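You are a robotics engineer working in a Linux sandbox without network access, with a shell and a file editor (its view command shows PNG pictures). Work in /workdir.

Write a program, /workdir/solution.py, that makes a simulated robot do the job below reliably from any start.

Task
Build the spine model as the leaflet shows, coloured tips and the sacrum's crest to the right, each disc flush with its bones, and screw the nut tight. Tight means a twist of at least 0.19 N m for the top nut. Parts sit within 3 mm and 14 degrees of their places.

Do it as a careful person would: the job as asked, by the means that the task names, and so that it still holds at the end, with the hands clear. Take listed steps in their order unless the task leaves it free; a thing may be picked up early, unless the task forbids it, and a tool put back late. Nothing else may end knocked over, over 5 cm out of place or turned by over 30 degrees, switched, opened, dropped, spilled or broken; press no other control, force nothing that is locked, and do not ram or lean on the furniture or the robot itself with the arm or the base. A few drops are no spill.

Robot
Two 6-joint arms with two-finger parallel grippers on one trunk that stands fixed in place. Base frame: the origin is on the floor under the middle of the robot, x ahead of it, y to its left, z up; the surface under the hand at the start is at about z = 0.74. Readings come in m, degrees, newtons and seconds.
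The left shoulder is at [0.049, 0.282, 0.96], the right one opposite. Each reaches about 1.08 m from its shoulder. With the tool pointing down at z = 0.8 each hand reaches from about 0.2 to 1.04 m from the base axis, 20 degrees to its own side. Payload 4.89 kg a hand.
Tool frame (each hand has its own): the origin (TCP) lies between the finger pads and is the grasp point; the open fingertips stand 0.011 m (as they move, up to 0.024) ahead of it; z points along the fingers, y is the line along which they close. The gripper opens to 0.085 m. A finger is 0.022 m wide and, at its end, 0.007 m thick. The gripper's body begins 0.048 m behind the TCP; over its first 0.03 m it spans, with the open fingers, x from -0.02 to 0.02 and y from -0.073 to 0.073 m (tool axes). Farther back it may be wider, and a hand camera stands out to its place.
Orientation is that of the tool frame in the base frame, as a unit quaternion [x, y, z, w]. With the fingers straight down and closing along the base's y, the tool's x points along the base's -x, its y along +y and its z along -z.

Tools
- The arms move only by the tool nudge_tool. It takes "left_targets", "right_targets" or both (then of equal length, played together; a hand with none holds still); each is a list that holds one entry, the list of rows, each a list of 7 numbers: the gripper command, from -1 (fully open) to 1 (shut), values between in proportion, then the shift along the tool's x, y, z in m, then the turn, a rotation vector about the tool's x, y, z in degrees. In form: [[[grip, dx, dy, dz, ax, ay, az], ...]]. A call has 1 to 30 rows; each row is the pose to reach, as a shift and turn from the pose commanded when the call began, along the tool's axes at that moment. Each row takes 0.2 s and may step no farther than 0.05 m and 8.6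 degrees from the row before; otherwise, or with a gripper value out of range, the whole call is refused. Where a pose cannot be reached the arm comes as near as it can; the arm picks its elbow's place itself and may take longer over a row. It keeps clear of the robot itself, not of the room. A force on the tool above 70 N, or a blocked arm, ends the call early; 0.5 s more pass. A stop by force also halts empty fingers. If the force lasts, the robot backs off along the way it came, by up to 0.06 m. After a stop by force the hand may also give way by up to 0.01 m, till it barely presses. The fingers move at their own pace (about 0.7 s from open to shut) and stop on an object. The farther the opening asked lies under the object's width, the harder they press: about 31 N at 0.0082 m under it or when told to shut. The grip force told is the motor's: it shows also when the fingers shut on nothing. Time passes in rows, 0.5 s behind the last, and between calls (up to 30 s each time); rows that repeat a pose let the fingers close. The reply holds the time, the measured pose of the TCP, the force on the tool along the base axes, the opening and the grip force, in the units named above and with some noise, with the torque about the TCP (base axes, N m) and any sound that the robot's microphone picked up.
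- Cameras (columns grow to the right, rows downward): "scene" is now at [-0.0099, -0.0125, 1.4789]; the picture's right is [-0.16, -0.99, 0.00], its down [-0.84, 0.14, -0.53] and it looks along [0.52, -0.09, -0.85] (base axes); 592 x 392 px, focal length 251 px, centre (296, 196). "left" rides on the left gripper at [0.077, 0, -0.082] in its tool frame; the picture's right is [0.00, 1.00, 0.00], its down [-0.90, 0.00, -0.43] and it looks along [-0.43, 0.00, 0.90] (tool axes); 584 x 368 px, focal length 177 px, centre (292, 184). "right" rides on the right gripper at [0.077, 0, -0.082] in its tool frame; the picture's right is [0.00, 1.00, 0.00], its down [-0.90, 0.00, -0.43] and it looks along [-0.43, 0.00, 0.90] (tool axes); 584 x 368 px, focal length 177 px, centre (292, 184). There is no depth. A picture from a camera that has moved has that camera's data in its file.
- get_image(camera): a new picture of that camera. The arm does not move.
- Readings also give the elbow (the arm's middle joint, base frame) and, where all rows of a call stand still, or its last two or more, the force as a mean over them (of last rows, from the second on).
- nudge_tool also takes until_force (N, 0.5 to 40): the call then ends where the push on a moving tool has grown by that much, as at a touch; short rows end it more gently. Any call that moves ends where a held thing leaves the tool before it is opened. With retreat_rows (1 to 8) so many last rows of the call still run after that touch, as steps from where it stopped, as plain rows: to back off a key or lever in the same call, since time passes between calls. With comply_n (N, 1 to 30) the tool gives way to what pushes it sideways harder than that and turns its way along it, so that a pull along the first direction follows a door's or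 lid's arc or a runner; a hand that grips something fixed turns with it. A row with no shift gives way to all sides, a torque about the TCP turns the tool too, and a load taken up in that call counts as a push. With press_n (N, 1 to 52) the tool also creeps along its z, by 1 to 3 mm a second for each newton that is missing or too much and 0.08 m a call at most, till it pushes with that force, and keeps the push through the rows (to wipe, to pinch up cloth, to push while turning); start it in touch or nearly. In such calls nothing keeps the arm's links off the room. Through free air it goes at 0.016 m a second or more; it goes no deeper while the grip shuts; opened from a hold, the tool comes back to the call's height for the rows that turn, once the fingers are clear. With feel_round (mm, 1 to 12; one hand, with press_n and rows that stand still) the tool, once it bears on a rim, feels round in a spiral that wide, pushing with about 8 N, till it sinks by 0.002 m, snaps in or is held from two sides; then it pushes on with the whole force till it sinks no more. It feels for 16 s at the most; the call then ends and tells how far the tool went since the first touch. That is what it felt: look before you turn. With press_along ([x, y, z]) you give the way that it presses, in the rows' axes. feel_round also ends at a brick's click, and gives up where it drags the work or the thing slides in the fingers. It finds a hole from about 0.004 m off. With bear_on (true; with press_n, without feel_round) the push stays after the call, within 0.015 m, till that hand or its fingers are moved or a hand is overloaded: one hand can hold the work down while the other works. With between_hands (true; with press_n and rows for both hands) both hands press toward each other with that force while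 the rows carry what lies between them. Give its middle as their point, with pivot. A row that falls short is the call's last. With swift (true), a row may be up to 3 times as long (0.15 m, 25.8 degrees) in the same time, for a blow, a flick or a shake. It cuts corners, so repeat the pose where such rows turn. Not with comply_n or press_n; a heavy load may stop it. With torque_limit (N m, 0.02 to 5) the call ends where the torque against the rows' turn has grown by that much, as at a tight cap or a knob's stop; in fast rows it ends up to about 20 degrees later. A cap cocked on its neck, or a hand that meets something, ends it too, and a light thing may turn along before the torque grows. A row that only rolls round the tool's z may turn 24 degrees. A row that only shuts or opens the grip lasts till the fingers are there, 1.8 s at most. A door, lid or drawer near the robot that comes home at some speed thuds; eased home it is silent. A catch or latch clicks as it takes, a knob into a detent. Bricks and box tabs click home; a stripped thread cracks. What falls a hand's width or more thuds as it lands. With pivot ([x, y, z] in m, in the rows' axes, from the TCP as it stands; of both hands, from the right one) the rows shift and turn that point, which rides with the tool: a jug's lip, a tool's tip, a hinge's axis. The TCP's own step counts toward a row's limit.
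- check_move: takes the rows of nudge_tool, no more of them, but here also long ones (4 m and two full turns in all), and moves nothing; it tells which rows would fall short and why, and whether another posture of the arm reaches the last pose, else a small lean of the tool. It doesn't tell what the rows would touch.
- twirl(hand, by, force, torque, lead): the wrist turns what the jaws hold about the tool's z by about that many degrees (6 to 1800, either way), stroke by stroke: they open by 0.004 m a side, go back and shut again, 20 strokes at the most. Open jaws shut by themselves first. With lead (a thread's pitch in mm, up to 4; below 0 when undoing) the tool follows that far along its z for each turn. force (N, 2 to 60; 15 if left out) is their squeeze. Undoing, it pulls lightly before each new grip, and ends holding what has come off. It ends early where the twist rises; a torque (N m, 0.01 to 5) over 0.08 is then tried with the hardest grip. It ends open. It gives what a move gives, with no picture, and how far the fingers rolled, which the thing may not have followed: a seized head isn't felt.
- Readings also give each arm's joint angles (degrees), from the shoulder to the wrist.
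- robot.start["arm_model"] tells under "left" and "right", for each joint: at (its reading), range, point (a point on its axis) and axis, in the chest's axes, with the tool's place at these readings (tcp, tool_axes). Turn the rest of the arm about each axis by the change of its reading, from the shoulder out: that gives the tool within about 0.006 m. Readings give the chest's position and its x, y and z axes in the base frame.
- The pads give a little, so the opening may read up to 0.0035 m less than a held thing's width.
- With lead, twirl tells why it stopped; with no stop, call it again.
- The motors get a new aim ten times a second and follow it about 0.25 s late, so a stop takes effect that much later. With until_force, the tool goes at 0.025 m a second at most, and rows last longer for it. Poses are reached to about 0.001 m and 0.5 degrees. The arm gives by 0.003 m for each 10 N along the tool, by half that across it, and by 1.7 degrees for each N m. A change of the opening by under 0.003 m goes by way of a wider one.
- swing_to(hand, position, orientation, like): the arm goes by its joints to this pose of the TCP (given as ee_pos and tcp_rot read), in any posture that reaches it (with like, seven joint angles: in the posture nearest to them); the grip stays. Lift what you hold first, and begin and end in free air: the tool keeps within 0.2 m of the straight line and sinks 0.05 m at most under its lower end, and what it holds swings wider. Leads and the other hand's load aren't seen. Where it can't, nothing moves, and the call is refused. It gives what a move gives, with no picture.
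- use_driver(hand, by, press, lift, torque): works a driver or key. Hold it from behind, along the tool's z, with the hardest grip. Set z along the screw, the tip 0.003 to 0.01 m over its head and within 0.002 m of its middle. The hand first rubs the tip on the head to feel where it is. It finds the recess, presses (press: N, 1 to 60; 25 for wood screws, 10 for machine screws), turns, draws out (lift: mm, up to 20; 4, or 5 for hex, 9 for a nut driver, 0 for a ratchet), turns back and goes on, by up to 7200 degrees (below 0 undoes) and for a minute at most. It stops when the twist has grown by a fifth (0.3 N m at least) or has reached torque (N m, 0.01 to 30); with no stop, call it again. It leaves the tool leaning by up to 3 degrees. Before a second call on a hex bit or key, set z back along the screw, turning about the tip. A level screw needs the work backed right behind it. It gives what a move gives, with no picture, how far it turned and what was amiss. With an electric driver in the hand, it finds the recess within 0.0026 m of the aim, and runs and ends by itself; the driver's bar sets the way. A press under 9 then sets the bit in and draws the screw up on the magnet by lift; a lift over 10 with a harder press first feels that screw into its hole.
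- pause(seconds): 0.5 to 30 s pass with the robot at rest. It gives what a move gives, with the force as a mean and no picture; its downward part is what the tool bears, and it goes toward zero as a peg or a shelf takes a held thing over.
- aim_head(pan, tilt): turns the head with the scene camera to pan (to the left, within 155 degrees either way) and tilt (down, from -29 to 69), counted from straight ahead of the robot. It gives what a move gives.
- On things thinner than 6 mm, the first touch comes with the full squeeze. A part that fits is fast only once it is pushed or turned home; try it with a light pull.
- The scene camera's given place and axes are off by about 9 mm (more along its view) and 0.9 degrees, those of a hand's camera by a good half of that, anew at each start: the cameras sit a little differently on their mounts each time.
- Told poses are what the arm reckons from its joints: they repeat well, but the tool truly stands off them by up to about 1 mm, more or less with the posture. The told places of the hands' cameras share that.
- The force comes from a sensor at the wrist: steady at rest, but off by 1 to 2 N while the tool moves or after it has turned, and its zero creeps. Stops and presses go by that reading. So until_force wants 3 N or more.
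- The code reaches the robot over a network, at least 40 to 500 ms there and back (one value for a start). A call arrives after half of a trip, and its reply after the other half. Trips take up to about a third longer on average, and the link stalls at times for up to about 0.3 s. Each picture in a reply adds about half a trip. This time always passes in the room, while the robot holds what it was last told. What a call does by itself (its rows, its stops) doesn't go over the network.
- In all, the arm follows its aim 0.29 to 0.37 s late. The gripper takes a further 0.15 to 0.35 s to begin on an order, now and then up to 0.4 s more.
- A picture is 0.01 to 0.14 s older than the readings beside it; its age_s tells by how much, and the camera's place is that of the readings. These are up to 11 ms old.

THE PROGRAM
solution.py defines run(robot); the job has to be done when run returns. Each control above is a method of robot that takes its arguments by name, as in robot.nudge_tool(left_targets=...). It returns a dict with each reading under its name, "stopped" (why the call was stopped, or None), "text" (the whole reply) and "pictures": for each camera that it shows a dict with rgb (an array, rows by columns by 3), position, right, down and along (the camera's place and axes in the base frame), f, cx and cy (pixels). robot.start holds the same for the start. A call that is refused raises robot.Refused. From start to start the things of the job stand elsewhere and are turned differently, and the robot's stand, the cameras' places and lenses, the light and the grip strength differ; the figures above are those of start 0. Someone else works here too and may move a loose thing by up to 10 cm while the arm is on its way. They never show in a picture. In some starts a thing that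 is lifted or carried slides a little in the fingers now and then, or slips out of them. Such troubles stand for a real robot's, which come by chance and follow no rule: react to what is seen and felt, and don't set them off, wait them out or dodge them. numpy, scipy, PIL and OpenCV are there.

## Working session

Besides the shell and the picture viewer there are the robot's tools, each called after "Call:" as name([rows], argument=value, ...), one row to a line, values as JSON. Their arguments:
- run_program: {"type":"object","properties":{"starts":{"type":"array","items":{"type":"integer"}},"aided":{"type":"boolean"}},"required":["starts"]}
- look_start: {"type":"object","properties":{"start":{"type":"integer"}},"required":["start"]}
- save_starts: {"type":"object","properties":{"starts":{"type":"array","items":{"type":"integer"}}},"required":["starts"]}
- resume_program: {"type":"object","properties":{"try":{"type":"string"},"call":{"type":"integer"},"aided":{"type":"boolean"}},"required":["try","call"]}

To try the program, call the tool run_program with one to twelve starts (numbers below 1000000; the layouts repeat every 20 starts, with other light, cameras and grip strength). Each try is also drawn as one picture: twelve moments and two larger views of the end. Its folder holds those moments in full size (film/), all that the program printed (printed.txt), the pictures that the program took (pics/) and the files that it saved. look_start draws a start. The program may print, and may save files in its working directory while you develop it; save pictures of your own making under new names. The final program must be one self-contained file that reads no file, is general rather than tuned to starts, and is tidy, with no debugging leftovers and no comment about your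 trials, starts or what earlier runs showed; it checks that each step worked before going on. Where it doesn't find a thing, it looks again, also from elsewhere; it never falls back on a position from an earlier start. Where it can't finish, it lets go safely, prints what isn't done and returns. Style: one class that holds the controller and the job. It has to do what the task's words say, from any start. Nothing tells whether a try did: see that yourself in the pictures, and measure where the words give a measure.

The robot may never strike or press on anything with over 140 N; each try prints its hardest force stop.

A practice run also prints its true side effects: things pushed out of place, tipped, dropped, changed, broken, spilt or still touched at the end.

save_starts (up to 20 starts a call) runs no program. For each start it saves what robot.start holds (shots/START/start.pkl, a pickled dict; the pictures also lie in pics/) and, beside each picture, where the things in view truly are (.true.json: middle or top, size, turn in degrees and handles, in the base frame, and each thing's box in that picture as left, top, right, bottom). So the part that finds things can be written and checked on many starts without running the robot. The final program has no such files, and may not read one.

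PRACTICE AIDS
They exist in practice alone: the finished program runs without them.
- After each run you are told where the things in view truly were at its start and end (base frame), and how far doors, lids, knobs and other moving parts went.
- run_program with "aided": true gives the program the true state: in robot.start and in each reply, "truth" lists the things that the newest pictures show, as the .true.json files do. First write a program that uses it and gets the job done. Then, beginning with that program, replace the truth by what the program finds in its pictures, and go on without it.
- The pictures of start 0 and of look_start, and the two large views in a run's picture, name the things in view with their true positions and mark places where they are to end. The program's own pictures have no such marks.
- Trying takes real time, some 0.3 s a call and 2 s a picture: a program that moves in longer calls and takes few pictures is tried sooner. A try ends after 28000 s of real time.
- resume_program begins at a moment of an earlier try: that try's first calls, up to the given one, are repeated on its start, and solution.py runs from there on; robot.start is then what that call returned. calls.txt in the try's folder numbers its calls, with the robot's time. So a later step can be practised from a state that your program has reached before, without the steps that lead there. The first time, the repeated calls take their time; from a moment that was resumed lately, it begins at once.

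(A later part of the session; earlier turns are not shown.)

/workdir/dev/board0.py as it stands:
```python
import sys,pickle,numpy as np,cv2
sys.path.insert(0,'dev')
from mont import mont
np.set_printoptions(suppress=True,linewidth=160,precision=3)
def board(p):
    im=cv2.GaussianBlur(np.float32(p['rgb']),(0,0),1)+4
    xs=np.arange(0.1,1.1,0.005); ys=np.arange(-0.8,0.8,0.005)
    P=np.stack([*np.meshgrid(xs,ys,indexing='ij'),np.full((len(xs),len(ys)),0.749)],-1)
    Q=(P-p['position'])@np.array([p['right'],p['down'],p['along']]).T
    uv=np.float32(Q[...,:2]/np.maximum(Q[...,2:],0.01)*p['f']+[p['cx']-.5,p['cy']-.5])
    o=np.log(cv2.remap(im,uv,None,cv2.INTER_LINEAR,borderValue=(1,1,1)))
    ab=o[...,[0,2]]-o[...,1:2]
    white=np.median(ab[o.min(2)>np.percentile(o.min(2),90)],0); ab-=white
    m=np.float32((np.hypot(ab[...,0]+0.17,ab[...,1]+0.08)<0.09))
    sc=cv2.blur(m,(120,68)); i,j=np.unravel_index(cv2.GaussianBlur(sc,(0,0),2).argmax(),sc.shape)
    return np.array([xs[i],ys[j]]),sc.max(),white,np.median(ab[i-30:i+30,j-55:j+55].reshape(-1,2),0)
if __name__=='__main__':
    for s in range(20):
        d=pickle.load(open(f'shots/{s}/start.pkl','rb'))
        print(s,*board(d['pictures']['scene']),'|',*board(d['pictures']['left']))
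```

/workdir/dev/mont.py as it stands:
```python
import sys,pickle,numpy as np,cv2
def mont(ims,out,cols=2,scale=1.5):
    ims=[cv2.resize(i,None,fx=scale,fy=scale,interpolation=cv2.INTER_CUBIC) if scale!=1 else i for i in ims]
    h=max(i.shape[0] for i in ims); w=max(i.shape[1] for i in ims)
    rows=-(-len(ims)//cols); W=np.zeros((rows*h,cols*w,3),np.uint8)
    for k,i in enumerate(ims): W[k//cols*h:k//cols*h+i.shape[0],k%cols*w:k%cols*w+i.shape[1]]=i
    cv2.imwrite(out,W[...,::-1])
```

```bash
cd /workdir && sed -n 1,330p src/e_builder.py
```

```text
# --------------------------------------------------------------------------------------- job

# Heading, lean and the lens's place over the board for the left hand; the right one mirrors them.
SURVEY = [(180, 12, (0, 0.15, 0.42)), (180, 0, (-0.12, 0.17, 0.24)), (90, -15, (-0.1, 0.36, 0.24)),
          (180, 15, (0.08, 0.2, 0.27)), (-90, 30, (0.06, 0.3, 0.25)), (-75, 45, (0.1, 0.14, 0.3))]
SAFE_HEIGHT = 1.09
HOVER = 0.07
LONGEST_SLIDE = 0.045
NUT_TORQUE, NUT_PITCH = 0.27, 1.0
SEEN = 0.45


class SpineBuilder:
    """A step that fails raises RuntimeError; the part is then put down or found, and tried anew."""

    def __init__(self, robot):
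        self.robot = robot
        self.state = robot.start
        self.aim = {hand: self.told(hand) for hand in SIDES}
        self.opening = dict.fromkeys(SIDES, WIDE_OPEN)
        self.mounts = {camera: Record(pose=np.eye(4), gain=None) for camera in (*SIDES, "scene")}
        self.board = self.stand = self.leaflet = None
        self.loose, self.stack = [], []
        self.hand = "right"
        self.load = None
        self.failed = []

    # ---- moving

    def told(self, hand):
        pose = shift(self.state[hand + "_ee_pos"])
        pose[:3, :3] = Rotation.from_quat(self.state[hand + "_tcp_rot"]).as_matrix()
        return pose

    @property
    def tool(self):
        return self.aim[self.hand]

    @property
    def width(self):
        return self.state[self.hand + "_grip_width"]

    def rest(self):
        self.state = self.robot.pause(seconds=0.5)
        self.aim[self.hand] = self.told(self.hand)

    def rows(self, hand, poses):
        command = 1 - 2 * self.opening[hand] / WIDE_OPEN
        steps = [inverse(self.aim[hand]) @ pose for pose in poses]
        return {hand + "_targets": [[np.r_[command, step[:3, 3], turn_of(step)].tolist() for step in steps]]}

    def follow(self, poses, force=None):
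        """Runs through the poses; with a force, tells whether a touch ended the move."""
        guard = {"until_force": force} if force else {}
        for first in range(0, len(poses), 20):
            chunk = poses[first:first + 20]
            self.state = self.robot.nudge_tool(**self.rows(self.hand, chunk), **guard)
            self.aim[self.hand], stop = chunk[-1], self.state["stopped"]
            if stop:
                self.rest()
            if self.load and self.width < self.load.width / 2:
                raise RuntimeError(f"the {self.load.shape.name} has left the fingers")
            if stop and not force:
                raise RuntimeError(stop)
            if stop:
                return True
            if length(self.told(self.hand)[:3, 3] - self.tool[:3, 3]) > 0.012:
                self.rest()
                raise RuntimeError("the arm fell short")
        return False

    def glide(self, goal, pace=0.025, force=None):
        start = self.tool
        way, twist = goal[:3, 3] - start[:3, 3], turn_of(inverse(start) @ goal)
        count = int(max(length(way) / pace, length(twist) / 6)) + 1
        return self.follow([shift(way * share) @ start @ spin(twist * share)
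                            for share in np.arange(1, count + 1) / count], force)

    def settle(self, goal):
        """Goes to a pose in free air and takes out what the arm misses it by."""
        for _ in range(3):
            miss = inverse(self.tool) @ goal
            if length(miss[:3, 3]) < 0.3 * MM and length(turn_of(miss)) < 0.3:
                break
            self.glide(goal)
            self.rest()

        self.opening[self.hand] = min(opening, WIDE_OPEN)
        self.follow([self.tool])

    def rise(self, height=SAFE_HEIGHT):
        if self.tool[2, 3] < height:
            self.glide(shift(UP * (height - self.tool[2, 3])) @ self.tool)

    def routes(self, goal):
        """Ways to the goal, from the direct one to ones that rise, cross and come down again."""
        hand, start = self.hand, self.tool
        for height in (0, 0.9, 0.98, 1.06, 1.12, 1.2):
            ends = [shift(UP * max(height - pose[2, 3], 0)) @ pose for pose in (start, goal)]
            first, last = (joints_for(hand, pose, slack=4) for pose in ends)
            if first is None or last is None:
                continue
            for straight in (True, False):
                middle = []
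                for share in np.linspace(0, 1, 80):
                    pose = posture(hand, first + (last - first) * share)[0]
                    line = ends[0][:3, 3] * (1 - share) + ends[1][:3, 3] * share
                    middle.append(at(pose, line) if straight else pose)
                legs = (np.linspace(start, ends[0], 40), middle, np.linspace(ends[1], goal, 40))
                yield [pose for leg in legs for pose in paced(leg)]

    def travel(self, goal):
        """Takes the hand and its load to the goal by the first way that keeps clear of everything."""
        hand, points = self.hand, self.obstacles(self.hand)
        width = max(self.width, self.opening[hand])
        ends = [(pose, self.gap(hand, pose, width, points, self.load)) for pose in (self.tool, goal)]

        def clear(pose):
            need = min(0.03, *(0.7 * gap + 0.25 * apart(pose, end) for end, gap in ends))
            return self.gap(hand, pose, width, points, self.load) >= min(need, 1.5 * need) - MM

        for route in self.routes(goal):
            joints = [joints_for(hand, pose, slack=4) for pose in [self.tool] + route]
            if any(angles is None for angles in joints) or abs(np.diff(joints, axis=0)).max(initial=0) > 40:
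                continue
            if all(map(clear, route)) and self.reaches(hand, route):
                self.follow(route)
                return
        raise RuntimeError("no clear way for the arm")

    def reaches(self, hand, poses):
        """Asks the robot whether its own body is in the way."""
        poses = poses[::-1][::len(poses) // 30 + 1][::-1]
        return not poses or "fall short" not in self.robot.check_move(**self.rows(hand, poses))["text"]

    def park(self):
        self.travel(at(DOWN, [0.38, 0.6 * SIDES[self.hand], 1.12]))

    def use(self, hand):
        if hand != self.hand:
            self.park()
            self.hand = hand

    # ---- room

    def obstacles(self, hand, but=None):
        """Points on everything that the arm has to keep off."""
        other = "left" if hand == "right" else "right"
        links = posture(other, np.delete(self.state[other + "_joint angles"], 2))[1]
        centres = [*np.linspace(links[:, 0], links[:, 1], 4).reshape(-1, 3), self.aim[other][:3, 3] + UP * 0.06]
        clouds = [ball(centre, 0.085) for centre in centres]
        clouds += [apply(thing.pose, thing.shape.skin) for thing in self.things() if thing is not but]
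        if self.leaflet is not None:
            clouds.append(apply(self.leaflet, points_of([0], np.arange(-0.6, 0.33, 0.015), np.arange(0, 0.3, 0.014))))
            clouds.append(apply(self.board.pose, BOARD_PEG))
        return np.concatenate(clouds)

    def things(self):
        return [thing for thing in (self.stand, *self.stack, *self.loose) if thing]

    def floor(self, points):
        on_board = (abs(apply(inverse(self.board.pose), points)[:, :2]) < BOARD_HALF + MM).all(1)
        return self.board.pose[2, 3] - BOARD_THICKNESS * ~on_board

    def gap(self, hand, tool, width, points, load=None):
        """The least distance from the points to the arm, the hand and its load."""
        joints = joints_for(hand, tool, slack=4)
        if joints is None:
            return -1.0
        links = posture(hand, joints)[1]
        near = apply(inverse(tool), points)
        near = near[(abs(near - [0.02, 0, -0.06]) < [0.115, 0.11, 0.175 if load else 0.12]).all(1)]
        gaps = [link_gap(links, points[points[:, 2] > links[..., 2].min() - 0.1]),
                box_gap(hand_boxes(round(width, 3)), near), box_gap(CAMERA_BOX, apply(inverse(CAMERA), near))]
        if load:
            gaps.append(box_gap(load.shape.boxes, apply(inverse(load.pose), near)))
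        return min(gaps)

    # ---- seeing

    def view_of(self, camera, picture):
        told = shift(picture["position"])
        told[:3, :3] = Rotation.from_matrix(np.c_[picture["right"], picture["down"], picture["along"]]).as_matrix()
        view = Record(raw=picture["rgb"], told=told, mount=self.mounts[camera], focal=picture["f"], screens=[],
                      centre=np.array([picture["cx"], picture["cy"]]) - 0.5, tool=self.tool)
        if camera in SIDES:
            view.screens.append((None, self.tool, hand_boxes(round(self.width, 3))[:9]))
        rows, columns = view.raw.shape[:2]
        rays = (grid(np.arange(2, rows, 4), np.arange(2, columns, 4))[..., ::-1] - view.centre) / view.focal
        shown = unhidden(view, apply(eye(view), np.insert(rays, 2, 1, axis=2).reshape(-1, 3)))
        view.sight = cv2.resize(np.float32(shown).reshape(rays.shape[:2]), (columns, rows))
        view.screens += [(thing.shape, pose_in(view, thing), thing.shape.boxes)
                         for thing in (*self.things(), self.load) if thing]
        develop(view)
        return view

    def look(self):
        self.rest()
        return self.view_of(self.hand, self.robot.get_image(camera=self.hand)["pictures"][self.hand])

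    def look_from(self, places):
        """A view from each (heading, lean, place of the lens) that the hand in use can get to."""
        views = []
        self.opening[self.hand] = WIDE_OPEN
        for heading, lean, place in places:
            with suppress(RuntimeError):
                self.travel(shift(place) @ leaning(heading, lean) @ shift(-LENS))
                views.append(self.look())
        return views

    def look_round(self, offset=(0, 0, 0)):
        """Views of the whole board from both hands; they keep above the rod while it is not known."""
        views = []
        for hand in sorted(SIDES, key=lambda name: name != self.hand):
            self.use(hand)
            side = SIDES[hand]
            for heading, lean, place in SURVEY:
                place = apply(self.board.pose, np.add(place, offset) * [1, side, 1])
                if not self.stand:
                    place[2] = max(place[2], SAFE_HEIGHT + 0.09)
                views += self.look_from([(heading * side, lean, place)])
                if views and self.mounts[hand].gain is None:
                    balance(views[-1:], self.board)
                if views and not self.stand:
                    self.stand = next((thing_at(STAND, levelled(pose, self.board.pose[2, 3]))
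                                       for pose in spot(views, STAND, self.board, [np.eye(4)], 0.6)), None)
        if len(views) < 3:
            raise RuntimeError("the hands cannot look over the board")
        return views

    def locate_board(self):
        for head in (None, (0, 55), (25, 50), (-25, 50)):
            if head:
                self.robot.aim_head(pan=head[0], tilt=head[1])
            view = self.view_of("scene", self.robot.get_image(camera="scene")["pictures"]["scene"])
            balance([view])
            share, pose = find_board([view])
            if share > 0.25:
                self.board = thing_at(BOARD, pose)
                return
        raise RuntimeError("the kit's board is not in sight")

    def survey(self):
        """Finds the board, the stand and the parts, and from them how the hand cameras sit."""
        for self.hand in SIDES:
            self.rise()
            self.park()
        self.locate_board()
        views = self.look_round()
        self.board.pose = find_board(views)[1]
        for hand in SIDES:
            balance([view for view in views if view.mount is self.mounts[hand]], self.board)
        for view in views:
            del view.screens[1:]
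        mounts = [(self.mounts[hand], (5, 5, 5, 0.5, 0.5, 0.5)) for hand in SIDES]
        fit(views, [(self.board, (10, 10, 2, 0.01, 0.01, 3))] + mounts, (8, 6, 4, 3, 2, 1.5))
        self.leaflet = find_leaflet(views, self.board)
        self.stand = None
        self.identify(views)
        flat = [thing for thing in (self.board, *self.things()) if tilt_of(thing.pose) < 0.5]
        fit(views, [(thing, (3, 3, 3, 0.02, 0.02, 3)) for thing in flat] + mounts, (2, 2, 1.5, 1.5))
        self.board.pose[2, 3] = np.median([thing.pose[2, 3] for thing in flat])
        for thing in self.things():
            thing.pose = measure(views, thing.shape, thing.pose, self.board).pose

    def missing(self):
        wanted = [STAND] + LEAFLET
        for thing in self.things():
            wanted.remove(thing.shape)
        return wanted

    def identify(self, views):
        """Looks in the views for whatever has no known place."""
        for shape in {shape.name: shape for shape in self.missing()}.values():
            found = []
            for rough in spot(views, shape, self.board, [np.eye(4), *shape.rests]):
                if not any(overlap(thing_at(shape, rough), other) for other in self.things()):
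                    found.append(measure(views, shape, rough, self.board))
                if sum(thing.score > 0.68 for thing in found) >= self.missing().count(shape):
                    break
            for thing in sorted(found, key=lambda thing: -thing.score):
                if thing.score > SEEN and shape in self.missing() and not any(overlap(thing, other) for other in self.things()):
                    thing.views = views
                    if shape is STAND:
                        self.place_stand(thing)
                    else:
                        self.loose.append(thing)

    def place_stand(self, stand):
        self.stand = stand
        for part in self.stack:
            part.pose = stand.pose @ part.seat

    def find(self, shape):
        """Looks again, from other places each time, till the stand and such a part are known."""
        for offset in ((0, 0, 0), (-0.04, 0.12, 0.05), (0.04, -0.08, 0.12), None):
            if self.stand and any(part.shape is shape for part in self.loose):
                return
            if offset:
                self.identify(self.look_round(offset))
        raise LookupError(f"the {shape.name if self.stand else 'stand'} is nowhere to be seen")

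    def keep_track(self, view):
        """Forgets the things that the view does not show where they were."""
        gone = []
        for thing in (self.stand, *self.loose):
            score, count = support([view], thing)
            if count > 40 and score < 0.3:
                copy = thing_at(thing.shape, thing.pose)
                fit([view], [(thing, (1, 1, 0.5, 0.05, 0.05, 1))], (3, 2))
                if support([view], thing)[0] < 0.3:
                    gone.append(thing)
                thing.pose = copy.pose
        self.forget(gone)
        if gone:
            self.identify(self.look_round())
            raise RuntimeError(f"the {gone[0].shape.name} is no longer where it was")

    def forget(self, things):
        self.loose = [part for part in self.loose if not any(part is thing for thing in things)]
        if any(self.stand is thing for thing in things):
            self.stand = None

    def check_load(self, views):
        """Measures how the part sits in the fingers, also where it has slid or swung."""
        part = self.load
        before, spread = part.pose, (2, 2, 1, 3, 3, 3)
        fit(views, [(part, spread)])
        fits = [(support(views, part)[0] + 0.05, part.pose)]
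```

```bash
cd /workdir && sed -n 331,700p src/e_builder.py; cat src/z_debug.py; cat dev/build.sh
```

```text
        if fits[0][0] < 0.62:
            pivot = shift(0, 0, fingertip(part.width) - 0.006)
            for angle, x, z in product(range(-45, 46, 15), (-5, 0, 5), (0, 6)):
                part.pose = shift(x * MM, 0, z * MM) @ pivot @ turn("y", angle) @ inverse(pivot) @ before
                fit(views[-1:], [(part, FREE)])
                fits.append((support(views, part)[0], part.pose))
        score, part.pose = max(fits, key=lambda entry: entry[0])
        if score < 0.4:
            part.pose = before
            raise RuntimeError(f"the {part.shape.name} cannot be made out between the fingers")

    # ---- planning

    def seat(self, yaw):
        """Where the next part belongs, in the stand's frame."""
        return shift(UP * (PLATE_TOP + sum(part.shape.height for part in self.stack))) @ turn("z", yaw)

    def delivery(self, hand, shape, hold, width, yaws=None):
        """The least height over its seat to which a part so held can be lowered, and the yaw for it."""
        points, options = self.obstacles(hand), [(np.inf, 0, 0)]
        for yaw in yaws or shape.yaws:
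            seated = self.stand.pose @ self.seat(yaw) @ hold
            top = ROD_TOP + 0.04 - self.seat(yaw)[2, 3]
            if shape is NUT and tilt_of(seated @ DOWN) > 8:
                continue
            for lift in [*np.arange(top, 0.007, -0.012), 0.006, 0]:
                tool = shift(UP * lift) @ seated
                joints = joints_for(hand, tool)
                if joints is None or self.gap(hand, tool, width + 0.012, points) < 0.004:
                    break
                if shape is NUT or self.seat(yaw)[2, 3] + lift < SQUARE_TOP - 0.008:
                    options.append((lift, abs(joints[5]), yaw))
        return min(options)[::2]

    def access(self, hand, tool, width, points):
        """The cheapest way down to a grasp on the table: its cost, pose, opening and way up."""
        if tool[2, 2] > -0.5 or abs(tool[2, 1]) > 0.75:
            return None
        way = UP - tool[:3, 1] * tool[2, 1]
        way /= length(way)
        lifts = [way * step for step in (0, 0.015, 0.035, HOVER)] + [way * HOVER + UP * step for step in (0.06, 0.13, 0.2, 0.27)]
        if any(joints_for(hand, shift(lift) @ tool) is None for lift in lifts):
            return None
        options = []
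        for spare, cost in ((0.02, 0), (0.013, 0.7), (0.007, 3)):
            corners = apply(tool, np.concatenate([hand_corners(round(w, 3)) for w in (width, width + spare)]))
            sunk = max((self.floor(corners) - corners[:, 2]).max() + 0.7 * MM, 0)
            if sunk > 3 * MM:
                continue
            raised = shift(way * sunk) @ tool
            room = min(self.gap(hand, shift(lift) @ raised, width + spare, points) - min(length(lift) / 6, 0.012) for lift in lifts)
            beside = apply(inverse(self.board.pose), corners)
            cost += 4 * (np.minimum(abs(beside[:, 1]) - BOARD_HALF[1] - 0.05, 0.055) > beside[:, 2].clip(0) ).any()
            if room > -2 * MM:
                cost += 1.5 * sunk / MM + 8 * max(1 - room / 0.01, 0) ** 2
                options.append(Record(cost=cost, hand=hand, tool=raised, opening=width + spare, way=way))
        return min(options, key=lambda option: option.cost, default=None)

    def deliveries(self, shape):
        """The hands and grips that can take this part down the rod, each with its cost."""
        for hand, grasp in product(SIDES, shape.grips):
            slide = self.delivery(hand, shape, grasp.tool, grasp.width)[0]
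            if slide <= LONGEST_SLIDE:
                yield hand, grasp, grasp.cost + max(slide - 0.007, 0) * 100

    def best_pick(self, part, choices):
        points = {hand: self.obstacles(hand, but=part) for hand in SIDES}
        best = Record(cost=np.inf)
        for hand, grasp, cost in sorted(choices, key=lambda choice: choice[2]):
            cost += 0.4 * (hand != self.hand) + 5 * self.failed.count((hand, id(grasp)))
            cost += 5 * max(-SIDES[hand] * part.pose[1, 3] - 0.1, 0)
            tool = part.pose @ grasp.tool
            slope = np.degrees(np.arcsin(tool[2, 1].clip(-1, 1)))
            for roll in (0, slope.clip(-10, 10))[:1 + (abs(slope) > 5)]:
                if cost + abs(roll) / 5 < best.cost:
                    pivot = shift(apply(part.pose, grasp.centre))
                    rolled = pivot @ spin(np.cross(UP, tool[:3, 1]) * roll) @ inverse(pivot) @ tool
                    option = self.access(hand, rolled, grasp.width, points[hand])
                    if option and option.cost + cost + abs(roll) / 5 < best.cost:
                        best = option
                        best.cost, best.part, best.grasp = option.cost + cost + abs(roll) / 5, part, grasp
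        return best

    def plan(self, shape):
        """The best pick of such a part: straight for the rod, or else to put it down more handily."""
        choices = list(self.deliveries(shape))
        choices += [(hand, grasp, 6 + grasp.cost + abs(grasp.lean) / 25) for hand, grasp in product(SIDES, shape.grips)]
        pick = min((self.best_pick(part, choices) for part in self.loose if part.shape is shape), key=lambda pick: pick.cost)
        if pick.cost == np.inf:
            raise LookupError(f"no hand can get at the {shape.name}")
        return pick

    def resting_place(self):
        """A free place on the board for the load, from which it is easily taken to the rod."""
        part, hand, points = self.load, self.hand, self.obstacles(self.hand)
        middle = part.shape.boxes[0].mean(0) * [1, 1, 0]
        radius = length((part.shape.skin - middle)[:, :2]).max()
        places = apply(self.board.pose, points_of(*(np.arange(0.04 - half, half - 0.039, 0.02) for half in BOARD_HALF), [0]))
        room = cKDTree(points[points[:, 2] < 0.9, :2]).query(places[:, :2])[0] - radius
        choices = list(self.deliveries(part.shape))
        enough = min((cost for *_, cost in choices), default=0) + 2
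        best = Record(cost=np.inf)
        while room.max() > 0.004 and best.cost > enough:
            place, cramped = places[room.argmax()], max(0.025 - room.max(), 0) * 100
            room[length(places - place) < 0.035] = 0
            enough += 0.3
            for yaw in range(0, 360, 30):
                pose = at(turn("z", yaw), place) @ shift(-middle)
                option = self.access(hand, pose @ inverse(part.pose), part.width, points)
                if option and option.cost + cramped < best.cost:
                    option.cost += cramped + min(self.best_pick(thing_at(part.shape, pose), choices).cost, 30)
                    option.pose = pose
                    best = min(best, option, key=lambda entry: entry.cost)
        if best.cost == np.inf:
            raise RuntimeError(f"no free place for the {part.shape.name}")
        return best

    # ---- handling

    def pick_up(self, pick):
        part = pick.part
        self.use(pick.hand)
        self.opening[self.hand] = pick.opening
        planned, views = part.pose, []
        for lift in (pick.way * HOVER + UP * 0.13, pick.way * HOVER):
            self.travel(shift(lift) @ pick.tool)
            views.append(self.look())
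            self.keep_track(views[-1])
        part.pose = measure(part.views + views, part.shape, part.pose, self.board).pose
        fit(views[-1:], [(part, (2, 2, 0.3, 0.05, 0.05, 1))], (3, 2, 1.5))
        if support(views[-1:], part)[0] < SEEN:
            self.forget([part])
            raise RuntimeError(f"the {part.shape.name} does not lie as expected")
        change = inverse(planned) @ part.pose
        if length(change[:3, 3]) > 0.004 or length(turn_of(change)) > 6:
            part.views = part.views + views
            raise RuntimeError(f"the {part.shape.name} lies differently from what was planned for")
        self.failed.append((pick.hand, id(pick.grasp)))
        tool = part.pose @ inverse(planned) @ pick.tool
        self.glide(shift(pick.way * (part.shape.height - pick.grasp.centre[2] + 0.025)) @ tool)
        self.glide(tool, 0.005, force=6)
        if length(self.tool[:3, 3] - tool[:3, 3]) > 2.5 * MM:
            self.glide(shift(pick.way * HOVER) @ tool)
            self.forget([part])
            raise RuntimeError(f"the hand met something on its way down to the {part.shape.name}")
        self.set_grip(0)
        self.forget([part])
        if abs(self.width - pick.grasp.width) > 0.005:
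            raise RuntimeError(f"the fingers shut to {self.width:.3f} m, which is not the {part.shape.name}'s width")
        part.pose, part.held, part.width = inverse(self.tool) @ part.pose, True, self.width
        self.load = part
        self.glide(shift(pick.way * 0.015) @ self.tool, 0.008)
        self.glide(shift(pick.way * HOVER) @ tool)

    def let_go(self, opening):
        part, self.load = self.load, None
        part.pose, part.held = self.tool @ part.pose, False
        self.set_grip(opening)
        return part

    def put_down(self):
        place = self.resting_place()
        self.travel(shift(place.way * HOVER) @ place.tool)
        with suppress(RuntimeError):
            self.check_load([self.look()])
        tool = place.pose @ inverse(self.load.pose)
        self.glide(shift(UP * 0.025) @ tool)
        self.glide(tool, 0.004, force=5)
        part = self.let_go(place.opening)
        self.glide(shift(place.way * HOVER) @ self.tool)
        views = [self.look()]
        found = measure(views, part.shape, part.pose, self.board)
        if found.score > SEEN:
            found.views = views
            self.loose.append(found)

    def over_rod(self, height, yaw):
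        """The tool's pose that puts the load's lower end on the rod's axis at this height."""
        return self.stand.pose @ shift(UP * height) @ turn("z", yaw) @ inverse(self.load.pose)

    def line_up(self, yaw):
        """Measures rod and load with the carrying hand's camera and stops just over the rod's tip."""
        views = []
        for side in (-1, 1):
            above = self.over_rod(ROD_TOP + 0.035, yaw)
            across = above[:3, 1]
            for back in (0.08, 0.03):
                goal = shift(0.06 * side * across + back * np.cross(across, UP)) @ above
                if joints_for(self.hand, goal) is not None:
                    self.travel(goal)
                    views.append(self.look())
                    break
        stand = self.stand
        before = stand.pose
        fit(views, [(stand, (5, 5, 0.5, 0.1, 0.1, 3))], (5, 3, 2, 1.5, 1.5))
        if support(views, stand)[0] < SEEN:
            stand.pose = before
            raise RuntimeError("the stand is not where it was")
        self.place_stand(stand)
        self.check_load(views[-1:])
        self.glide(self.over_rod(ROD_TOP + 0.025, yaw))
        self.glide(self.over_rod(ROD_TOP + 0.008, yaw))
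        self.check_load([self.look()])
        self.settle(self.over_rod(ROD_TOP + 0.005, yaw))

    def height_on_rod(self):
        return (inverse(self.stand.pose) @ self.tool @ self.load.pose)[2, 3]

    def thread(self, yaw):
        """Threads the load on the rod, takes it down and leaves it on its seat."""
        part, seat = self.load, self.seat(yaw)
        entered = max(SQUARE_TOP - 0.012, seat[2, 3])
        for twist in (0, 0, 4, -4):
            self.line_up(yaw + twist)
            self.glide(self.over_rod(entered, yaw + twist), 0.003, force=6)
            if self.height_on_rod() < SQUARE_TOP - 0.005:
                break
            self.glide(self.over_rod(ROD_TOP + 0.035, yaw + twist), 0.01)
        else:
            raise RuntimeError(f"the {part.shape.name} does not go on the rod")
        slide = self.delivery(self.hand, part.shape, inverse(part.pose), part.width, [yaw])[0]
        goal = min(seat[2, 3] + slide, entered)
        for _ in range(4):
            if self.height_on_rod() < goal + 2 * MM:
                break
            self.glide(self.over_rod(goal, yaw + twist), 0.005, force=10)
        self.let_go(part.width + 0.012)
        self.rest()
        self.rise(self.tool[2, 3] + 0.03)
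        view = self.look()
        self.rise(self.stand.pose[2, 3] + ROD_TOP + 0.04)
        if not self.is_seated(part.shape, [view]):
            raise RuntimeError(f"the {part.shape.name} is not seen on its seat")

    def is_seated(self, shape, views):
        """Whether the views show the next part in its place; it then counts as built in."""
        part = thing_at(shape, self.stand.pose @ self.seat(0))
        fit(views, [(part, (1.5, 1.5, 2, 0.3, 0.3, 4))])
        miss = inverse(self.stand.pose @ self.seat(0)) @ part.pose
        if support(views, part)[0] < 0.4 or abs(miss[2, 3]) > 3 * MM or abs(yaw_of(miss)) > 12:
            return False
        part.seat = self.seat(yaw_of(miss))
        self.stack.append(part)
        return True

    def screw_on(self, yaw):
        """Sets the nut on the thread, runs it down and tightens it."""
        seat = self.seat(yaw)[2, 3]
        self.line_up(yaw)
        self.glide(self.over_rod(seat, yaw), 0.0015, force=4)
        if self.height_on_rod() > ROD_TOP - 0.003:
            self.glide(self.over_rod(ROD_TOP + 0.035, yaw), 0.01)
            raise RuntimeError("the nut does not go on the thread")
        nut, self.load = self.load, None
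        for _ in range(8):
            self.state = self.robot.twirl(hand=self.hand, by=1800, force=15, torque=NUT_TORQUE, lead=NUT_PITCH)
            stop = self.state["stopped"]
            if stop:
                break
        self.rest()
        self.set_grip(nut.width + 0.02)
        self.rise(self.tool[2, 3] + 0.03)
        if "torque asked" not in str(stop) or not self.is_seated(NUT, [self.look()]):
            raise LookupError("the nut is not tight on the top vertebra")

    # ---- the job

    def advance(self, shape):
        """One attempt at the next part: it ends on the rod, or on the board ready for a better grip."""
        self.find(shape)
        self.pick_up(self.plan(shape))
        self.check_load([self.look()])
        slide, yaw = self.delivery(self.hand, shape, inverse(self.load.pose), self.load.width)
        if slide > LONGEST_SLIDE + 0.015:
            self.put_down()
        elif shape is NUT:
            self.screw_on(yaw)
        else:
            self.thread(yaw)
        self.failed.pop()

    def make_safe(self):
        """Puts down what the hand still holds and lifts it clear."""
        if self.load and self.width > self.load.width / 2:
            with suppress(RuntimeError):
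                self.put_down()
        self.load = None
        self.set_grip(max(self.opening[self.hand], self.width + 0.012, 0.03))
        self.rise()

    def build(self):
        self.survey()
        for step, shape in enumerate(LEAFLET):
            for _ in range(9):
                if len(self.stack) > step:
                    break
                try:
                    self.advance(shape)
                except RuntimeError as trouble:
                    print(f"Trying again: {trouble}.")
                    self.make_safe()
            if len(self.stack) <= step:
                raise LookupError(f"the {shape.name} could not be fitted")

    def run(self):
        try:
            self.build()
            print("The spine model is built and its nut is tight.")
        except (RuntimeError, LookupError, self.robot.Refused) as trouble:
            left = ", ".join(shape.name for shape in LEAFLET[len(self.stack):])
            print(f"Not done, as {trouble}. Still to fit: {left}.")
        with suppress(RuntimeError, self.robot.Refused):
            self.make_safe()
            self.park()


def run(robot):
    SpineBuilder(robot).run()


import pickle, time, traceback
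class Recorder:
    def __init__(s, robot):
        s.r = robot; s.Refused = robot.Refused; s.start = robot.start; s.f = open('rec.pkl', 'wb'); s.put('start', {}, robot.start)
    def put(s, name, kw, out):
        out = dict(out)
        out['pictures'] = {c: {**p, 'rgb': cv2.imencode('.png', p['rgb'])[1]} for c, p in out.get('pictures', {}).items()}
        who = [f.name for f in traceback.extract_stack() if f.filename == __file__]
        pickle.dump((name, kw, out, who), s.f); s.f.flush()
    def __getattr__(s, name):
        def call(**kw):
            try: out = getattr(s.r, name)(**kw)
            except s.r.Refused as e:
                s.put(name, kw, {'refused': str(e)}); raise
            s.put(name, kw, out); return out
        return call
def run(robot):
    try: SpineBuilder(Recorder(robot)).run()
    except Exception: print(traceback.format_exc()[-900:])
#!/bin/bash
cd /workdir; cat src/[a-y]_*.py > dev/spine.py
if [ "$1" = final ]; then cp dev/spine.py solution.py; fi
if [ "$1" = debug ]; then cat dev/spine.py src/z_debug.py > solution.py; fi
```

```bash
cd /workdir && cat dev/replay.py dev/h.py; cat /tmp/a.py; ls runs | tail -30; ls dev
```

```text
"replay.py RUN [-v]: runs the run's own program on its recorded replies, and logs"
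from h import *
import types,traceback
def records(run):
    R=[]
    with open(f'/workdir/runs/{run}/rec.pkl','rb') as f:
        while 1:
            try: R.append(pickle.load(f))
            except Exception: return R
def decode(out): return {**out,'pictures':{c:{**p,'rgb':cv2.imdecode(p['rgb'],1)} for c,p in out.get('pictures',{}).items()}}
def calls(run,a=0,b=None,only=False):
    for i,(n,kw,o,who) in list(enumerate(records(run)))[a:b]:
        h=kw.get('hand') or kw.get('camera') or next((k.split('_')[0] for k in kw if 'targets' in k),None) or locals().get('h') or 'left'
        if only and not(o.get('stopped') or o.get('heard') or 'refused' in o or 'fall short' in o.get('text','')): continue
        w='>'.join(x for x in who if x not in('run','build','call','put','follow','advance','__init__'))
        if 't' in o and h!='scene': print(i,o['t'],h[0],w,np.round(np.array(o[h+'_ee_pos'])*1000,1),'F',o[h+'_ft_force'],'w',o[h+'_grip_width'],(o['stopped'] or '')[:110],o.get('heard') or '',o.get('fingers rolled',''))
        else: print(i,n,w,o.get('refused') or (o['text'][:150] if 'fall' in o['text'] else ''))
if __name__=='__main__':
    calls(sys.argv[1],*map(int,sys.argv[2:4]),only=len(sys.argv)==2)
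class End(BaseException): pass
class Player:
    class Refused(Exception): pass
    def __init__(s,run,stop=None): s.R=records(run); s.i=0; s.start=decode(s.R[0][2]); s.stop=stop or len(s.R); s.truth=[]
    def __getattr__(s,name):
        def call(**kw):
            s.i+=1
            if s.i>=s.stop: raise End
            n,k,o,_=s.R[s.i]
            if n!=name: print('DIVERGED',s.i,n,name); raise End
            if 'refused' in o: raise s.Refused(o['refused'])
            if n=='get_image': s.truth=o.get('truth',[])
            return decode(o)
        return call
def replay(run,stop=None,own=True,hook=None):
    "returns the builder and {call: snapshot at each picture}"
    m=types.ModuleType('m'); m.__file__='m'
    if own: exec(open(f'/workdir/runs/{run}/solution.py').read().split('\nimport pickle')[0],m.__dict__)
    else: m=sp
    p=Player(run,stop); b=m.SpineBuilder(p); shots={}; vo=b.view_of
    def view_of(c,pic):
        v=vo(c,pic); v.call=p.i; v.truth=p.truth; v.hand=c; v.who=[x for x in p.R[p.i][3] if x not in('run','build','call','put','advance','look')]
        cp=lambda t:t and Record(**{k:x for k,x in vars(t).items()})
        v.load=cp(b.load); v.stand=cp(b.stand); v.stack=[cp(t) for t in b.stack]; v.loose=[cp(t) for t in b.loose]; shots[p.i]=v; return v
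    b.view_of=view_of
    if hook: hook(m,b,p)
    try: b.run()
    except End: pass
    return m,b,shots
def where(v,name,near=None):
    T=[t for t in v.truth if name in t['name']]
    if near is not None: T=sorted(T,key=lambda t:length(t['centre']-near))[:1]
    return [(t['centre'],t['yaw'],t['tilt']) for t in T]
import sys,pickle,numpy as np,cv2,time
sys.path.insert(0,'/workdir/dev')
from mont import mont
import spine as sp
from spine import *
np.set_printoptions(suppress=True,linewidth=170,precision=2)
STARTS=[1,3,4,5,8,9,10,11,13,14,17,18]
def toolpose(st,h):
    T=shift(st[h+'_ee_pos']); T[:3,:3]=Rotation.from_quat(st[h+'_tcp_rot']).as_matrix(); return T
def crop(view,things,size=300,box=None,gain=1):
    L=[outline(view,t) for t in things]; L=[l for l in L if l is not None]
    if not L: return None
    U=np.concatenate([l.spots for l in L]); B=L[0].spots if box is None else box
    o=(B.min(0)+B.max(0))/2; k=(size-10)/(np.ptp(B,axis=0).max()+10)
    im=cv2.warpAffine(np.uint8(np.clip(view.rgb*gain,0,255)),np.c_[np.eye(2)*k,size/2-o*k],(size,size),flags=cv2.INTER_CUBIC)
    for u in U: cv2.circle(im,np.int32((u-o)*k+size/2+.5),1,(255,0,255),-1)
    return im
def full(view,things,k=2):
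    im=cv2.resize(np.uint8(np.clip(view.rgb,0,255)),None,fx=k,fy=k,interpolation=cv2.INTER_CUBIC)
    for t in things:
        l=outline(view,t)
        if l is not None:
            for u in l.spots: cv2.circle(im,np.int32((u+.5)*k),0 if k<2 else 1,(255,0,255),-1)
    return im
def desc(T): return '%s y%.1f t%.1f'%(np.round(T[:3,3]*1000,1),yaw_of(T),tilt_of(T))
from board0 import board as board0
def hboxes(w):
    t,y=fingertip(w)/MM,w/2/MM
    side=np.array([[[-11,y,t-40],[11,y+8,t]],[[-14,y,t-60],[14,y+20,t-36]],[[-14,y,-100],[14,y+32,t-46]],[[-20,y-2,-100],[20,y+20,t-56]]])
    other=side[:,::-1]*[1,-1,1]; b=np.r_[side,other,[[[-20,-38,-102],[20,38,-48]]]]
    return np.stack([b.min(1),b.max(1)],1)*MM
def mkview(s,mounts,board):
    p=s['pic']; h=s['cam']; T=shift(p['position']); R=np.array([p['right'],p['down'],p['along']]).T; T[:3,:3]=Rotation.from_matrix(R).as_matrix()
    tool=toolpose(s['state'],h)
    v=Record(rgb=np.float32(p['rgb']),told=T,mount=mounts[h],focal=p['f'],centre=np.array([p['cx'],p['cy']])-.5,tool=tool,hand=h,w=s['state'][h+'_grip_width'])
    v.screens=[(None,tool,(getattr(sp,'hand_boxes',None) or hboxes)(v.w))]
    P=apply(board.pose,grid(np.arange(-.15,.15,.01),np.arange(-.28,.28,.01),[0.]).reshape(-1,3))
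    px,seen=project(v,P); ok=framed(v,px)&(seen[:,2]>.02)&unhidden(v,P)
    c=sample(cv2.blur(v.rgb,(3,3)),px[ok][None])[0]+1 if ok.sum()>20 else MAT_TINT[None]*100
    g=np.median(c/c[:,1:2],0); v.gain=MAT_TINT/g; v.level=np.median(c[:,1]); v.rgb=v.rgb*np.float32(v.gain*100/v.level)
    v.maps={}; G=points_of(np.arange(2,368,4),np.arange(2,584,4))[:,::-1]
    v.sight=cv2.resize(np.float32(unhidden(v,apply(eye(v),np.c_[(G-v.centre)/v.focal,np.ones(len(G))]))).reshape(92,146),(584,368))
    return v
def load(s):
    S=pickle.load(open(f'runs/008_start{s}/shots.pkl','rb')); T={(t['name'],tuple(t['centre'])):t for x in S for t in x['truth']}
    return S,list(T.values())
import sys; sys.path.insert(0,'/workdir/dev')
from replay import *
def hook(m,b,p):
    me=m.measure
    def measure(V,sh,r,bd):
        t=me(V,sh,r,bd)
        if p.i<120: print(p.i,sh.name,'%.2f'%t.score,desc(t.pose))
        return t
    m.measure=measure
    cl=b.check_load
    def check_load(V):
        T0=b.load.pose; cl(V); d=inverse(T0)@b.load.pose; W=V[-1].tool@b.load.pose
        if p.i<250: print(p.i,'load',d[:3,3]*1000,turn_of(d),'%.2f'%m.support(V,b.load)[0],apply(W,b.load.shape.boxes[0].mean(0))*1000,where(V[-1],'',W[:3,3]+UP*b.load.shape.height/2),desc(b.stand.pose))
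    b.check_load=check_load
m,b,S=replay('009_start9',260,hook=hook)
ims=[]
for i,v in S.items():
    if i>120 and v.load and len(ims)<10 and i not in(146,163): ims.append(crop(v,[v.load,v.stand]))
    if v.who==['thread']: print(i); ims.append(crop(v,[m.thing_at(m.LEAFLET[len(v.stack)],v.stand.pose@shift(0,0,.018+.06*len(v.stack)))]))
mont(ims,'pics/m1.png',6,1)
002_start1
003_start0
004_start0
005_start0
006_start0
007_start0
008_start1
008_start10
008_start11
008_start13
008_start14
008_start17
008_start18
008_start3
008_start4
008_start5
008_start8
008_start9
009_start0
009_start9
board0.py
build.sh
cal0.pkl
e1.py
e2.py
e3.py
e4.py
e5.py
ed.py
fits008.pkl
geo.py
h.py
lay.pkl
layouts.py
leaf.py
lib.py
mklay.py
mock.py
mont.py
rect.py
rect2.py
replay.py
shapefit.py
spine.py
t1.py
t2.py
t3.py
t4.py
t5.py
```

```bash
cd /workdir && cat dev/mock.py; cat dev/t2.py dev/t5.py; cat ed.py dev/ed.py 2>/dev/null
```

```text
from h import *
import colorsys,traceback
LAY=pickle.load(open('/workdir/dev/lay.pkl','rb')); SH={x.name:x for x in LEAFLET+[STAND]}
COL={k:tuple(255*c for c in colorsys.hsv_to_rgb(h/360,s,v)) for k,(h,s,v) in dict(mat=(150,.145,.4),teal=(188,.42,.55),bone=(44,.19,.65),brass=(44,.75,.55),red=(3,.65,.6),orange=(27,.7,.6),yellow=(51,.7,.7),green=(131,.5,.6),blue=(220,.65,.55),white=(0,0,.7),any=(0,0,.25),hole=(0,0,.05)).items()}
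class Mock:
    class Refused(Exception): pass
    def __init__(s,lay,seed=0,jig=0):
        s.rng=np.random.default_rng(seed); out,s.leaf=LAY[lay]; s.th=[thing_at(SH[n],T.copy()) for n,T in out]
        s.stand=[t for t in s.th if t.shape is STAND][0]; s.board=shift(s.stand.pose[:3,3]+[.02,-.012,0])
        need=list(LEAFLET)
        for t in s.th:
            if t.shape in need: need.remove(t.shape)
        for sh in need: t=thing_at(sh,np.eye(4)); s.scatter(t); s.th.append(t)
        if jig:
            for t in s.th:
                if t is not s.stand: s.scatter(t)
        s.T={h:at(DOWN,[.55,.3*k,1.05]) for h,k in SIDES.items()}; s.w=dict.fromkeys(SIDES,.085); s.t=0; s.held=None; s.top=PLATE_TOP; s.log=[]; s.npic=s.ncall=0
        s.dots=np.c_[np.zeros(900),s.rng.uniform(-.2,.2,900),s.rng.uniform(0,.29,900)]; s.start=s.state(); s.hook=None
    def scatter(s,t,rest=np.eye(4)):
        P=cKDTree(np.concatenate([apply(o.pose,o.shape.skin) for o in s.th if o is not t])[:,:2])
        while 1:
            t.pose=s.board@shift(s.rng.uniform(-.16,.16),s.rng.uniform(-.29,.29),-apply(rest,t.shape.vertices)[:,2].min())@turn('z',s.rng.uniform(0,360))@rest
            if P.query(apply(t.pose,t.shape.skin)[:,:2])[0].min()>.008: return
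    def state(s,stop=None):
        s.ncall+=1; s.t+=.3; d=dict(stopped=stop,text='',t=s.t,heard=None)
        for h in SIDES: d.update({h+'_ee_pos':s.T[h][:3,3],h+'_tcp_rot':Rotation.from_matrix(s.T[h][:3,:3]).as_quat(),h+'_grip_width':s.w[h],h+'_joint angles':np.insert(joints_for(h,s.T[h],5),2,0),h+'_ft_force':[0,0,0],h+'_moment':[0,0,0]})
        return d
    def pause(s,seconds): s.t+=seconds; return s.state()
    def check_move(s,**k): s.t+=.3; return dict(text='ok')
    def aim_head(s,**k): return s.state()
    def twirl(s,hand,**k):
        s.grip(hand,.034); s.t+=100; d=s.state('the twist at the wrist rose to the torque asked for'); d['fingers rolled']=0; return d
    def grip(s,h,w):
        if s.held and s.held[0]==h:
            if w>s.w[h]:
                t=s.held[1]; s.held=None; r=inverse(s.stand.pose)@t.pose; s.w[h]=w
                if length(r[:2,3])<.004:
                    s.log.append('%s%s:%.0f/%.0f'%(h[0].upper(),t.shape.name[:3],tilt_of(s.T[h]@DOWN),(r[2,3]-s.top)*1000)); t.pose=s.stand.pose@shift(0,0,s.top)@turn('z',90*round(yaw_of(r)/90)); s.top+=t.shape.height
                else: s.log.append('(put)')
            return
        if w<s.w[h]:
            for t in s.th:
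                q=apply(inverse(s.T[h])@t.pose,np.r_[t.shape.skin,t.shape.vertices]); q=q[(abs(q[:,0])<.011)&(q[:,2]<.021)&(q[:,2]>-.015)&(abs(q[:,1])<s.w[h]/2)]
                if len(q) and np.ptp(q[:,1])>w: s.w[h]=np.ptp(q[:,1]); s.held=[h,t,inverse(s.T[h])@t.pose]; return
        s.w[h]=w
    def nudge_tool(s,until_force=None,**k):
        (key,[rows]),=[(a,b) for a,b in k.items() if 'targets' in a]; h=key.split('_')[0]; T0=s.T[h]; prev=np.zeros(6); assert len(rows)<=30
        for r in np.array(rows):
            if length(r[1:4]-prev[:3])>.05 or length(turn_of(inverse(spin(prev[3:]))@spin(r[4:])))>(24 if abs(r[4:6]).max()<1e-6 else 8.6) or abs(r[0])>1: raise AssertionError(('row',r,prev))
            prev=r[1:]; s.T[h]=T0@at(spin(r[4:]),r[1:4]); s.t+=.2; assert joints_for(h,s.T[h],5) is not None
            if s.held and s.held[0]==h: s.held[1].pose=s.T[h]@s.held[2]
            s.grip(h,(1-r[0])*.0425)
            if s.hook and s.hook(s,h): return s.state('left the tool')
        s.t+=.5; return s.state()
    def get_image(s,camera):
        s.npic+=1; s.t+=.5
        if camera=='scene': T=shift(0,0,1.48); T[:3,:3]=np.array([[0,-1,0],[-.83,0,-.558],[.558,0,-.83]]).T; f=251
        else: C=shift(LENS); C[:3,:3]=np.array([[0,1,0],[-.9029,0,-.43],[-.43,0,.9029]]).T; T=s.T[camera]@C; f=177
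        K=2; im=np.full((368*K,584*K,3),170,np.uint8); Ti=inverse(T)
        def pr(P): Q=apply(Ti,P); Q=Q[Q[:,2]>.01]; return np.int32(((Q[:,:2]/Q[:,2:]*f+[292,184])*K-.5)*16)
        def poly(P,c):
            u=pr(P)
            if len(u)>2: cv2.fillConvexPoly(im,cv2.convexHull(u),c,shift=4)
        poly(apply(s.board,BOARD.vertices),COL['mat'])
        for u in pr(apply(s.leaf,s.dots)): cv2.circle(im,u,50,(60,60,60),-1,shift=4)
        D=[]
        for t in s.th:
            P=apply(t.pose,t.shape.vertices); d0=length(P.mean(0)-T[:3,3])
            for p in sum(t.shape.layers,[]): D.append((9 if p.colour=='white' else length(P[p.index]-T[:3,3]).max() if t is s.stand else d0+.001*length(P[p.index].mean(0)-T[:3,3]),P[p.index],COL[p.colour]))
            for p in t.shape.marks:
                a,b,c=P[p.index[:3]]
                if np.cross(b-a,c-a)@(T[:3,3]-a)>0: D.append((8 if t is s.stand else d0,P[p.index],COL[p.colour]))
        for _,P,c in sorted(D,key=lambda d:-d[0]): poly(P,c)
        im=cv2.GaussianBlur(cv2.resize(im,(584,368),interpolation=cv2.INTER_AREA),(0,0),.5)
        return dict(pictures={camera:dict(rgb=im,position=T[:3,3],right=T[:3,0],down=T[:3,1],along=T[:3,2],f=f,cx=292,cy=184)})
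if __name__=='__main__':
    for lay in map(int,sys.argv[1:]):
        m=Mock(lay%20,lay,lay>=20); t0=time.time(); print('---',lay)
        try: sp.run(m)
        except Exception: traceback.print_exc(limit=-4)
        print(*m.log,'| sim %.0f cpu %.0f pics %d calls %d'%(m.t,time.time()-t0,m.npic,m.ncall),flush=True)
from h import *
from collections import defaultdict
OFF={'red':22,'ora':19,'yel':18,'gre':20,'blu':24,'mod':8}
def shape_of(t,V):
    n=t['name']
    if 'vertebra' in n: return [x for x in LEAFLET if x.name==n.split('-')[0]+' vertebra'][0]
    if n=='spinal disc':
        px=project(V[0],np.array([t['centre']]))[0][0]; px2=project(V[5],np.array([t['centre']]))[0][0]
        c=sum(cv2.getRectSubPix(v.rgb,(9,9),tuple(p)).mean((0,1)) for v,p in((V[0],px),(V[5],px2)))
        return LEAFLET[3] if c[0]>c[1] else TEAL_DISC
    return {'model sacrum':SACRUM,'top nut':NUT,'rod stand':STAND}.get(n)
def truepose(t):
    T=shift(*t['centre'][:2],t['foot_top_z'][0] if t['tilt']==0 else t['centre'][2]-t['size'][2]/2)@turn('z',t['yaw'])
    return T@shift(-OFF.get(t['name'][:3],12 if t['name']=='rod stand' else 0)*MM,0,0)
def setup(s):
    S,T=load(s); st=[t for t in T if t['name']=='rod stand'][0]
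    board=Record(shape=BOARD,held=None,pose=shift(st['centre'][0]+.02,st['centre'][1],0.749))
    mounts={h:Record(pose=np.eye(4)) for h in('left','right')}
    V=[mkview(x,mounts,board) for x in S[:10]]
    M=[(m,[5,5,5,.5,.5,.5]) for m in mounts.values()]
    fit(V,[(board,[3,3,.01,.01,.01,5])]+M,(8,6,4,3,2,1.5))
    th=[Record(shape=shape_of(t,V),held=None,pose=truepose(t),truth=t) for t in T if shape_of(t,V) and t['tilt']==0]
    F=[(t,[5,5,.02,.02,.02,5]) for t in th]
    fit(V,F,(3,2)); fit(V,F+M+[(board,[3,3,.01,.01,.01,5])],(2,1.5,1.5))
    return V,th,board,mounts
if __name__=='__main__':
    C=defaultdict(list); ALL={}
    for s in STARTS:
        V,th,board,mounts=setup(s); ALL[s]=([(t.shape.name,t.pose) for t in th],board.pose,{h:m.pose for h,m in mounts.items()})
        for t in th:
            if s in(1,): print(t.shape.name,desc(inverse(truepose(t.truth))@t.pose),'%.2f %d'%support(V,t))
        for t in th+[board]:
            for v in V:
                l=outline(v,t)
                if l is None or length(eye(v)[:3,3]-t.pose[:3,3])>.4: continue
                c=sample(cv2.GaussianBlur(v.rgb,(0,0),.6),(l.spots-l.normals*2.5)[None]); hsv=cv2.cvtColor(c,cv2.COLOR_RGB2HSV)[0]
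                for k in set(l.colours): C[k].extend(hsv[l.colours==k])
    pickle.dump(ALL,open('dev/fits008.pkl','wb'))
    for k,c in C.items():
        c=np.array(c); 
        if k in('red','orange'): c[:,0]=(c[:,0]+180)%360-180
        q=np.percentile(c,[5,15,50,85,95],axis=0).T; print(k,len(c),q[0].round(),q[1].round(2),q[2].round())
from t2 import *
ims=[]
for s in map(int,sys.argv[1:]):
    S,T=load(s); t0=time.time()
    board=Record(shape=BOARD,held=None,pose=shift(*board0(pickle.load(open(f'shots/{s}/start.pkl','rb'))['pictures']['scene'])[0],0.749))
    mounts={h:Record(pose=np.eye(4)) for h in('left','right')}; M=[(m,[5,5,5,.5,.5,.5]) for m in mounts.values()]
    V=[mkview(x,mounts,board) for x in S[:10]]
    sc,board.pose=find_board(V)
    fit(V,[(board,[10,10,2,.01,.01,3])]+M,(8,6,4,3,2,1.5))
    L=find_leaflet(V,board); lt=[t for t in T if t['name']=='spine leaflet'][0]
    e=inverse(shift(lt['centre'])@turn('z',lt['yaw']+90))@L@turn('y',-25)
    print(s,'board %.2f %.2f'%(sc,support(V,board)[0]),'leaf %.0f %.0f'%(e[0,3]*1000,yaw_of(e)),'%.1fs'%(time.time()-t0))
    for sh in [STAND]+list({x.name:x for x in LEAFLET}.values()):
        t0=time.time(); out=[]
        for r in spot(V,sh,board,[np.eye(4)]):
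            t=measure(V,sh,r,board); c=apply(t.pose,sh.boxes[0].mean(0))
            tr=min(T,key=lambda x:length(np.array(x['centre'][:2])-c[:2]))
            ok=shape_of(tr,V) is sh and length(np.array(tr['centre'][:2])-c[:2])<.004
            out.append('%s%.2f/%.2f'%('' if ok else 'X',t.score,paint_match(V,sh,t.pose[None])[0])+(' t%.0f/%d'%(tilt_of(t.pose),tr['tilt']) if ok and (tr['tilt'] or tilt_of(t.pose)>1) else ''))
        print(sh.name[:3],*out,'(%.0fs)'%(time.time()-t0),end=' | ')
    print()
def sub(f,*pairs):
    f='/workdir/src/'+[x for x in __import__('os').listdir('/workdir/src') if x.startswith(f+'_')][0]
    s=open(f).read()
    for a,b in zip(pairs[::2],pairs[1::2]):
        if isinstance(a,tuple):
            assert s.count(a[0])==1,(a,s.count(a[0])); i=s.index(a[0]); j=s.index(a[1],i+1); s=s[:i]+b+s[j:]
        else:
            assert s.count(a)==1,(f,a,s.count(a)); s=s.replace(a,b)
    open(f,'w').write(s)
```

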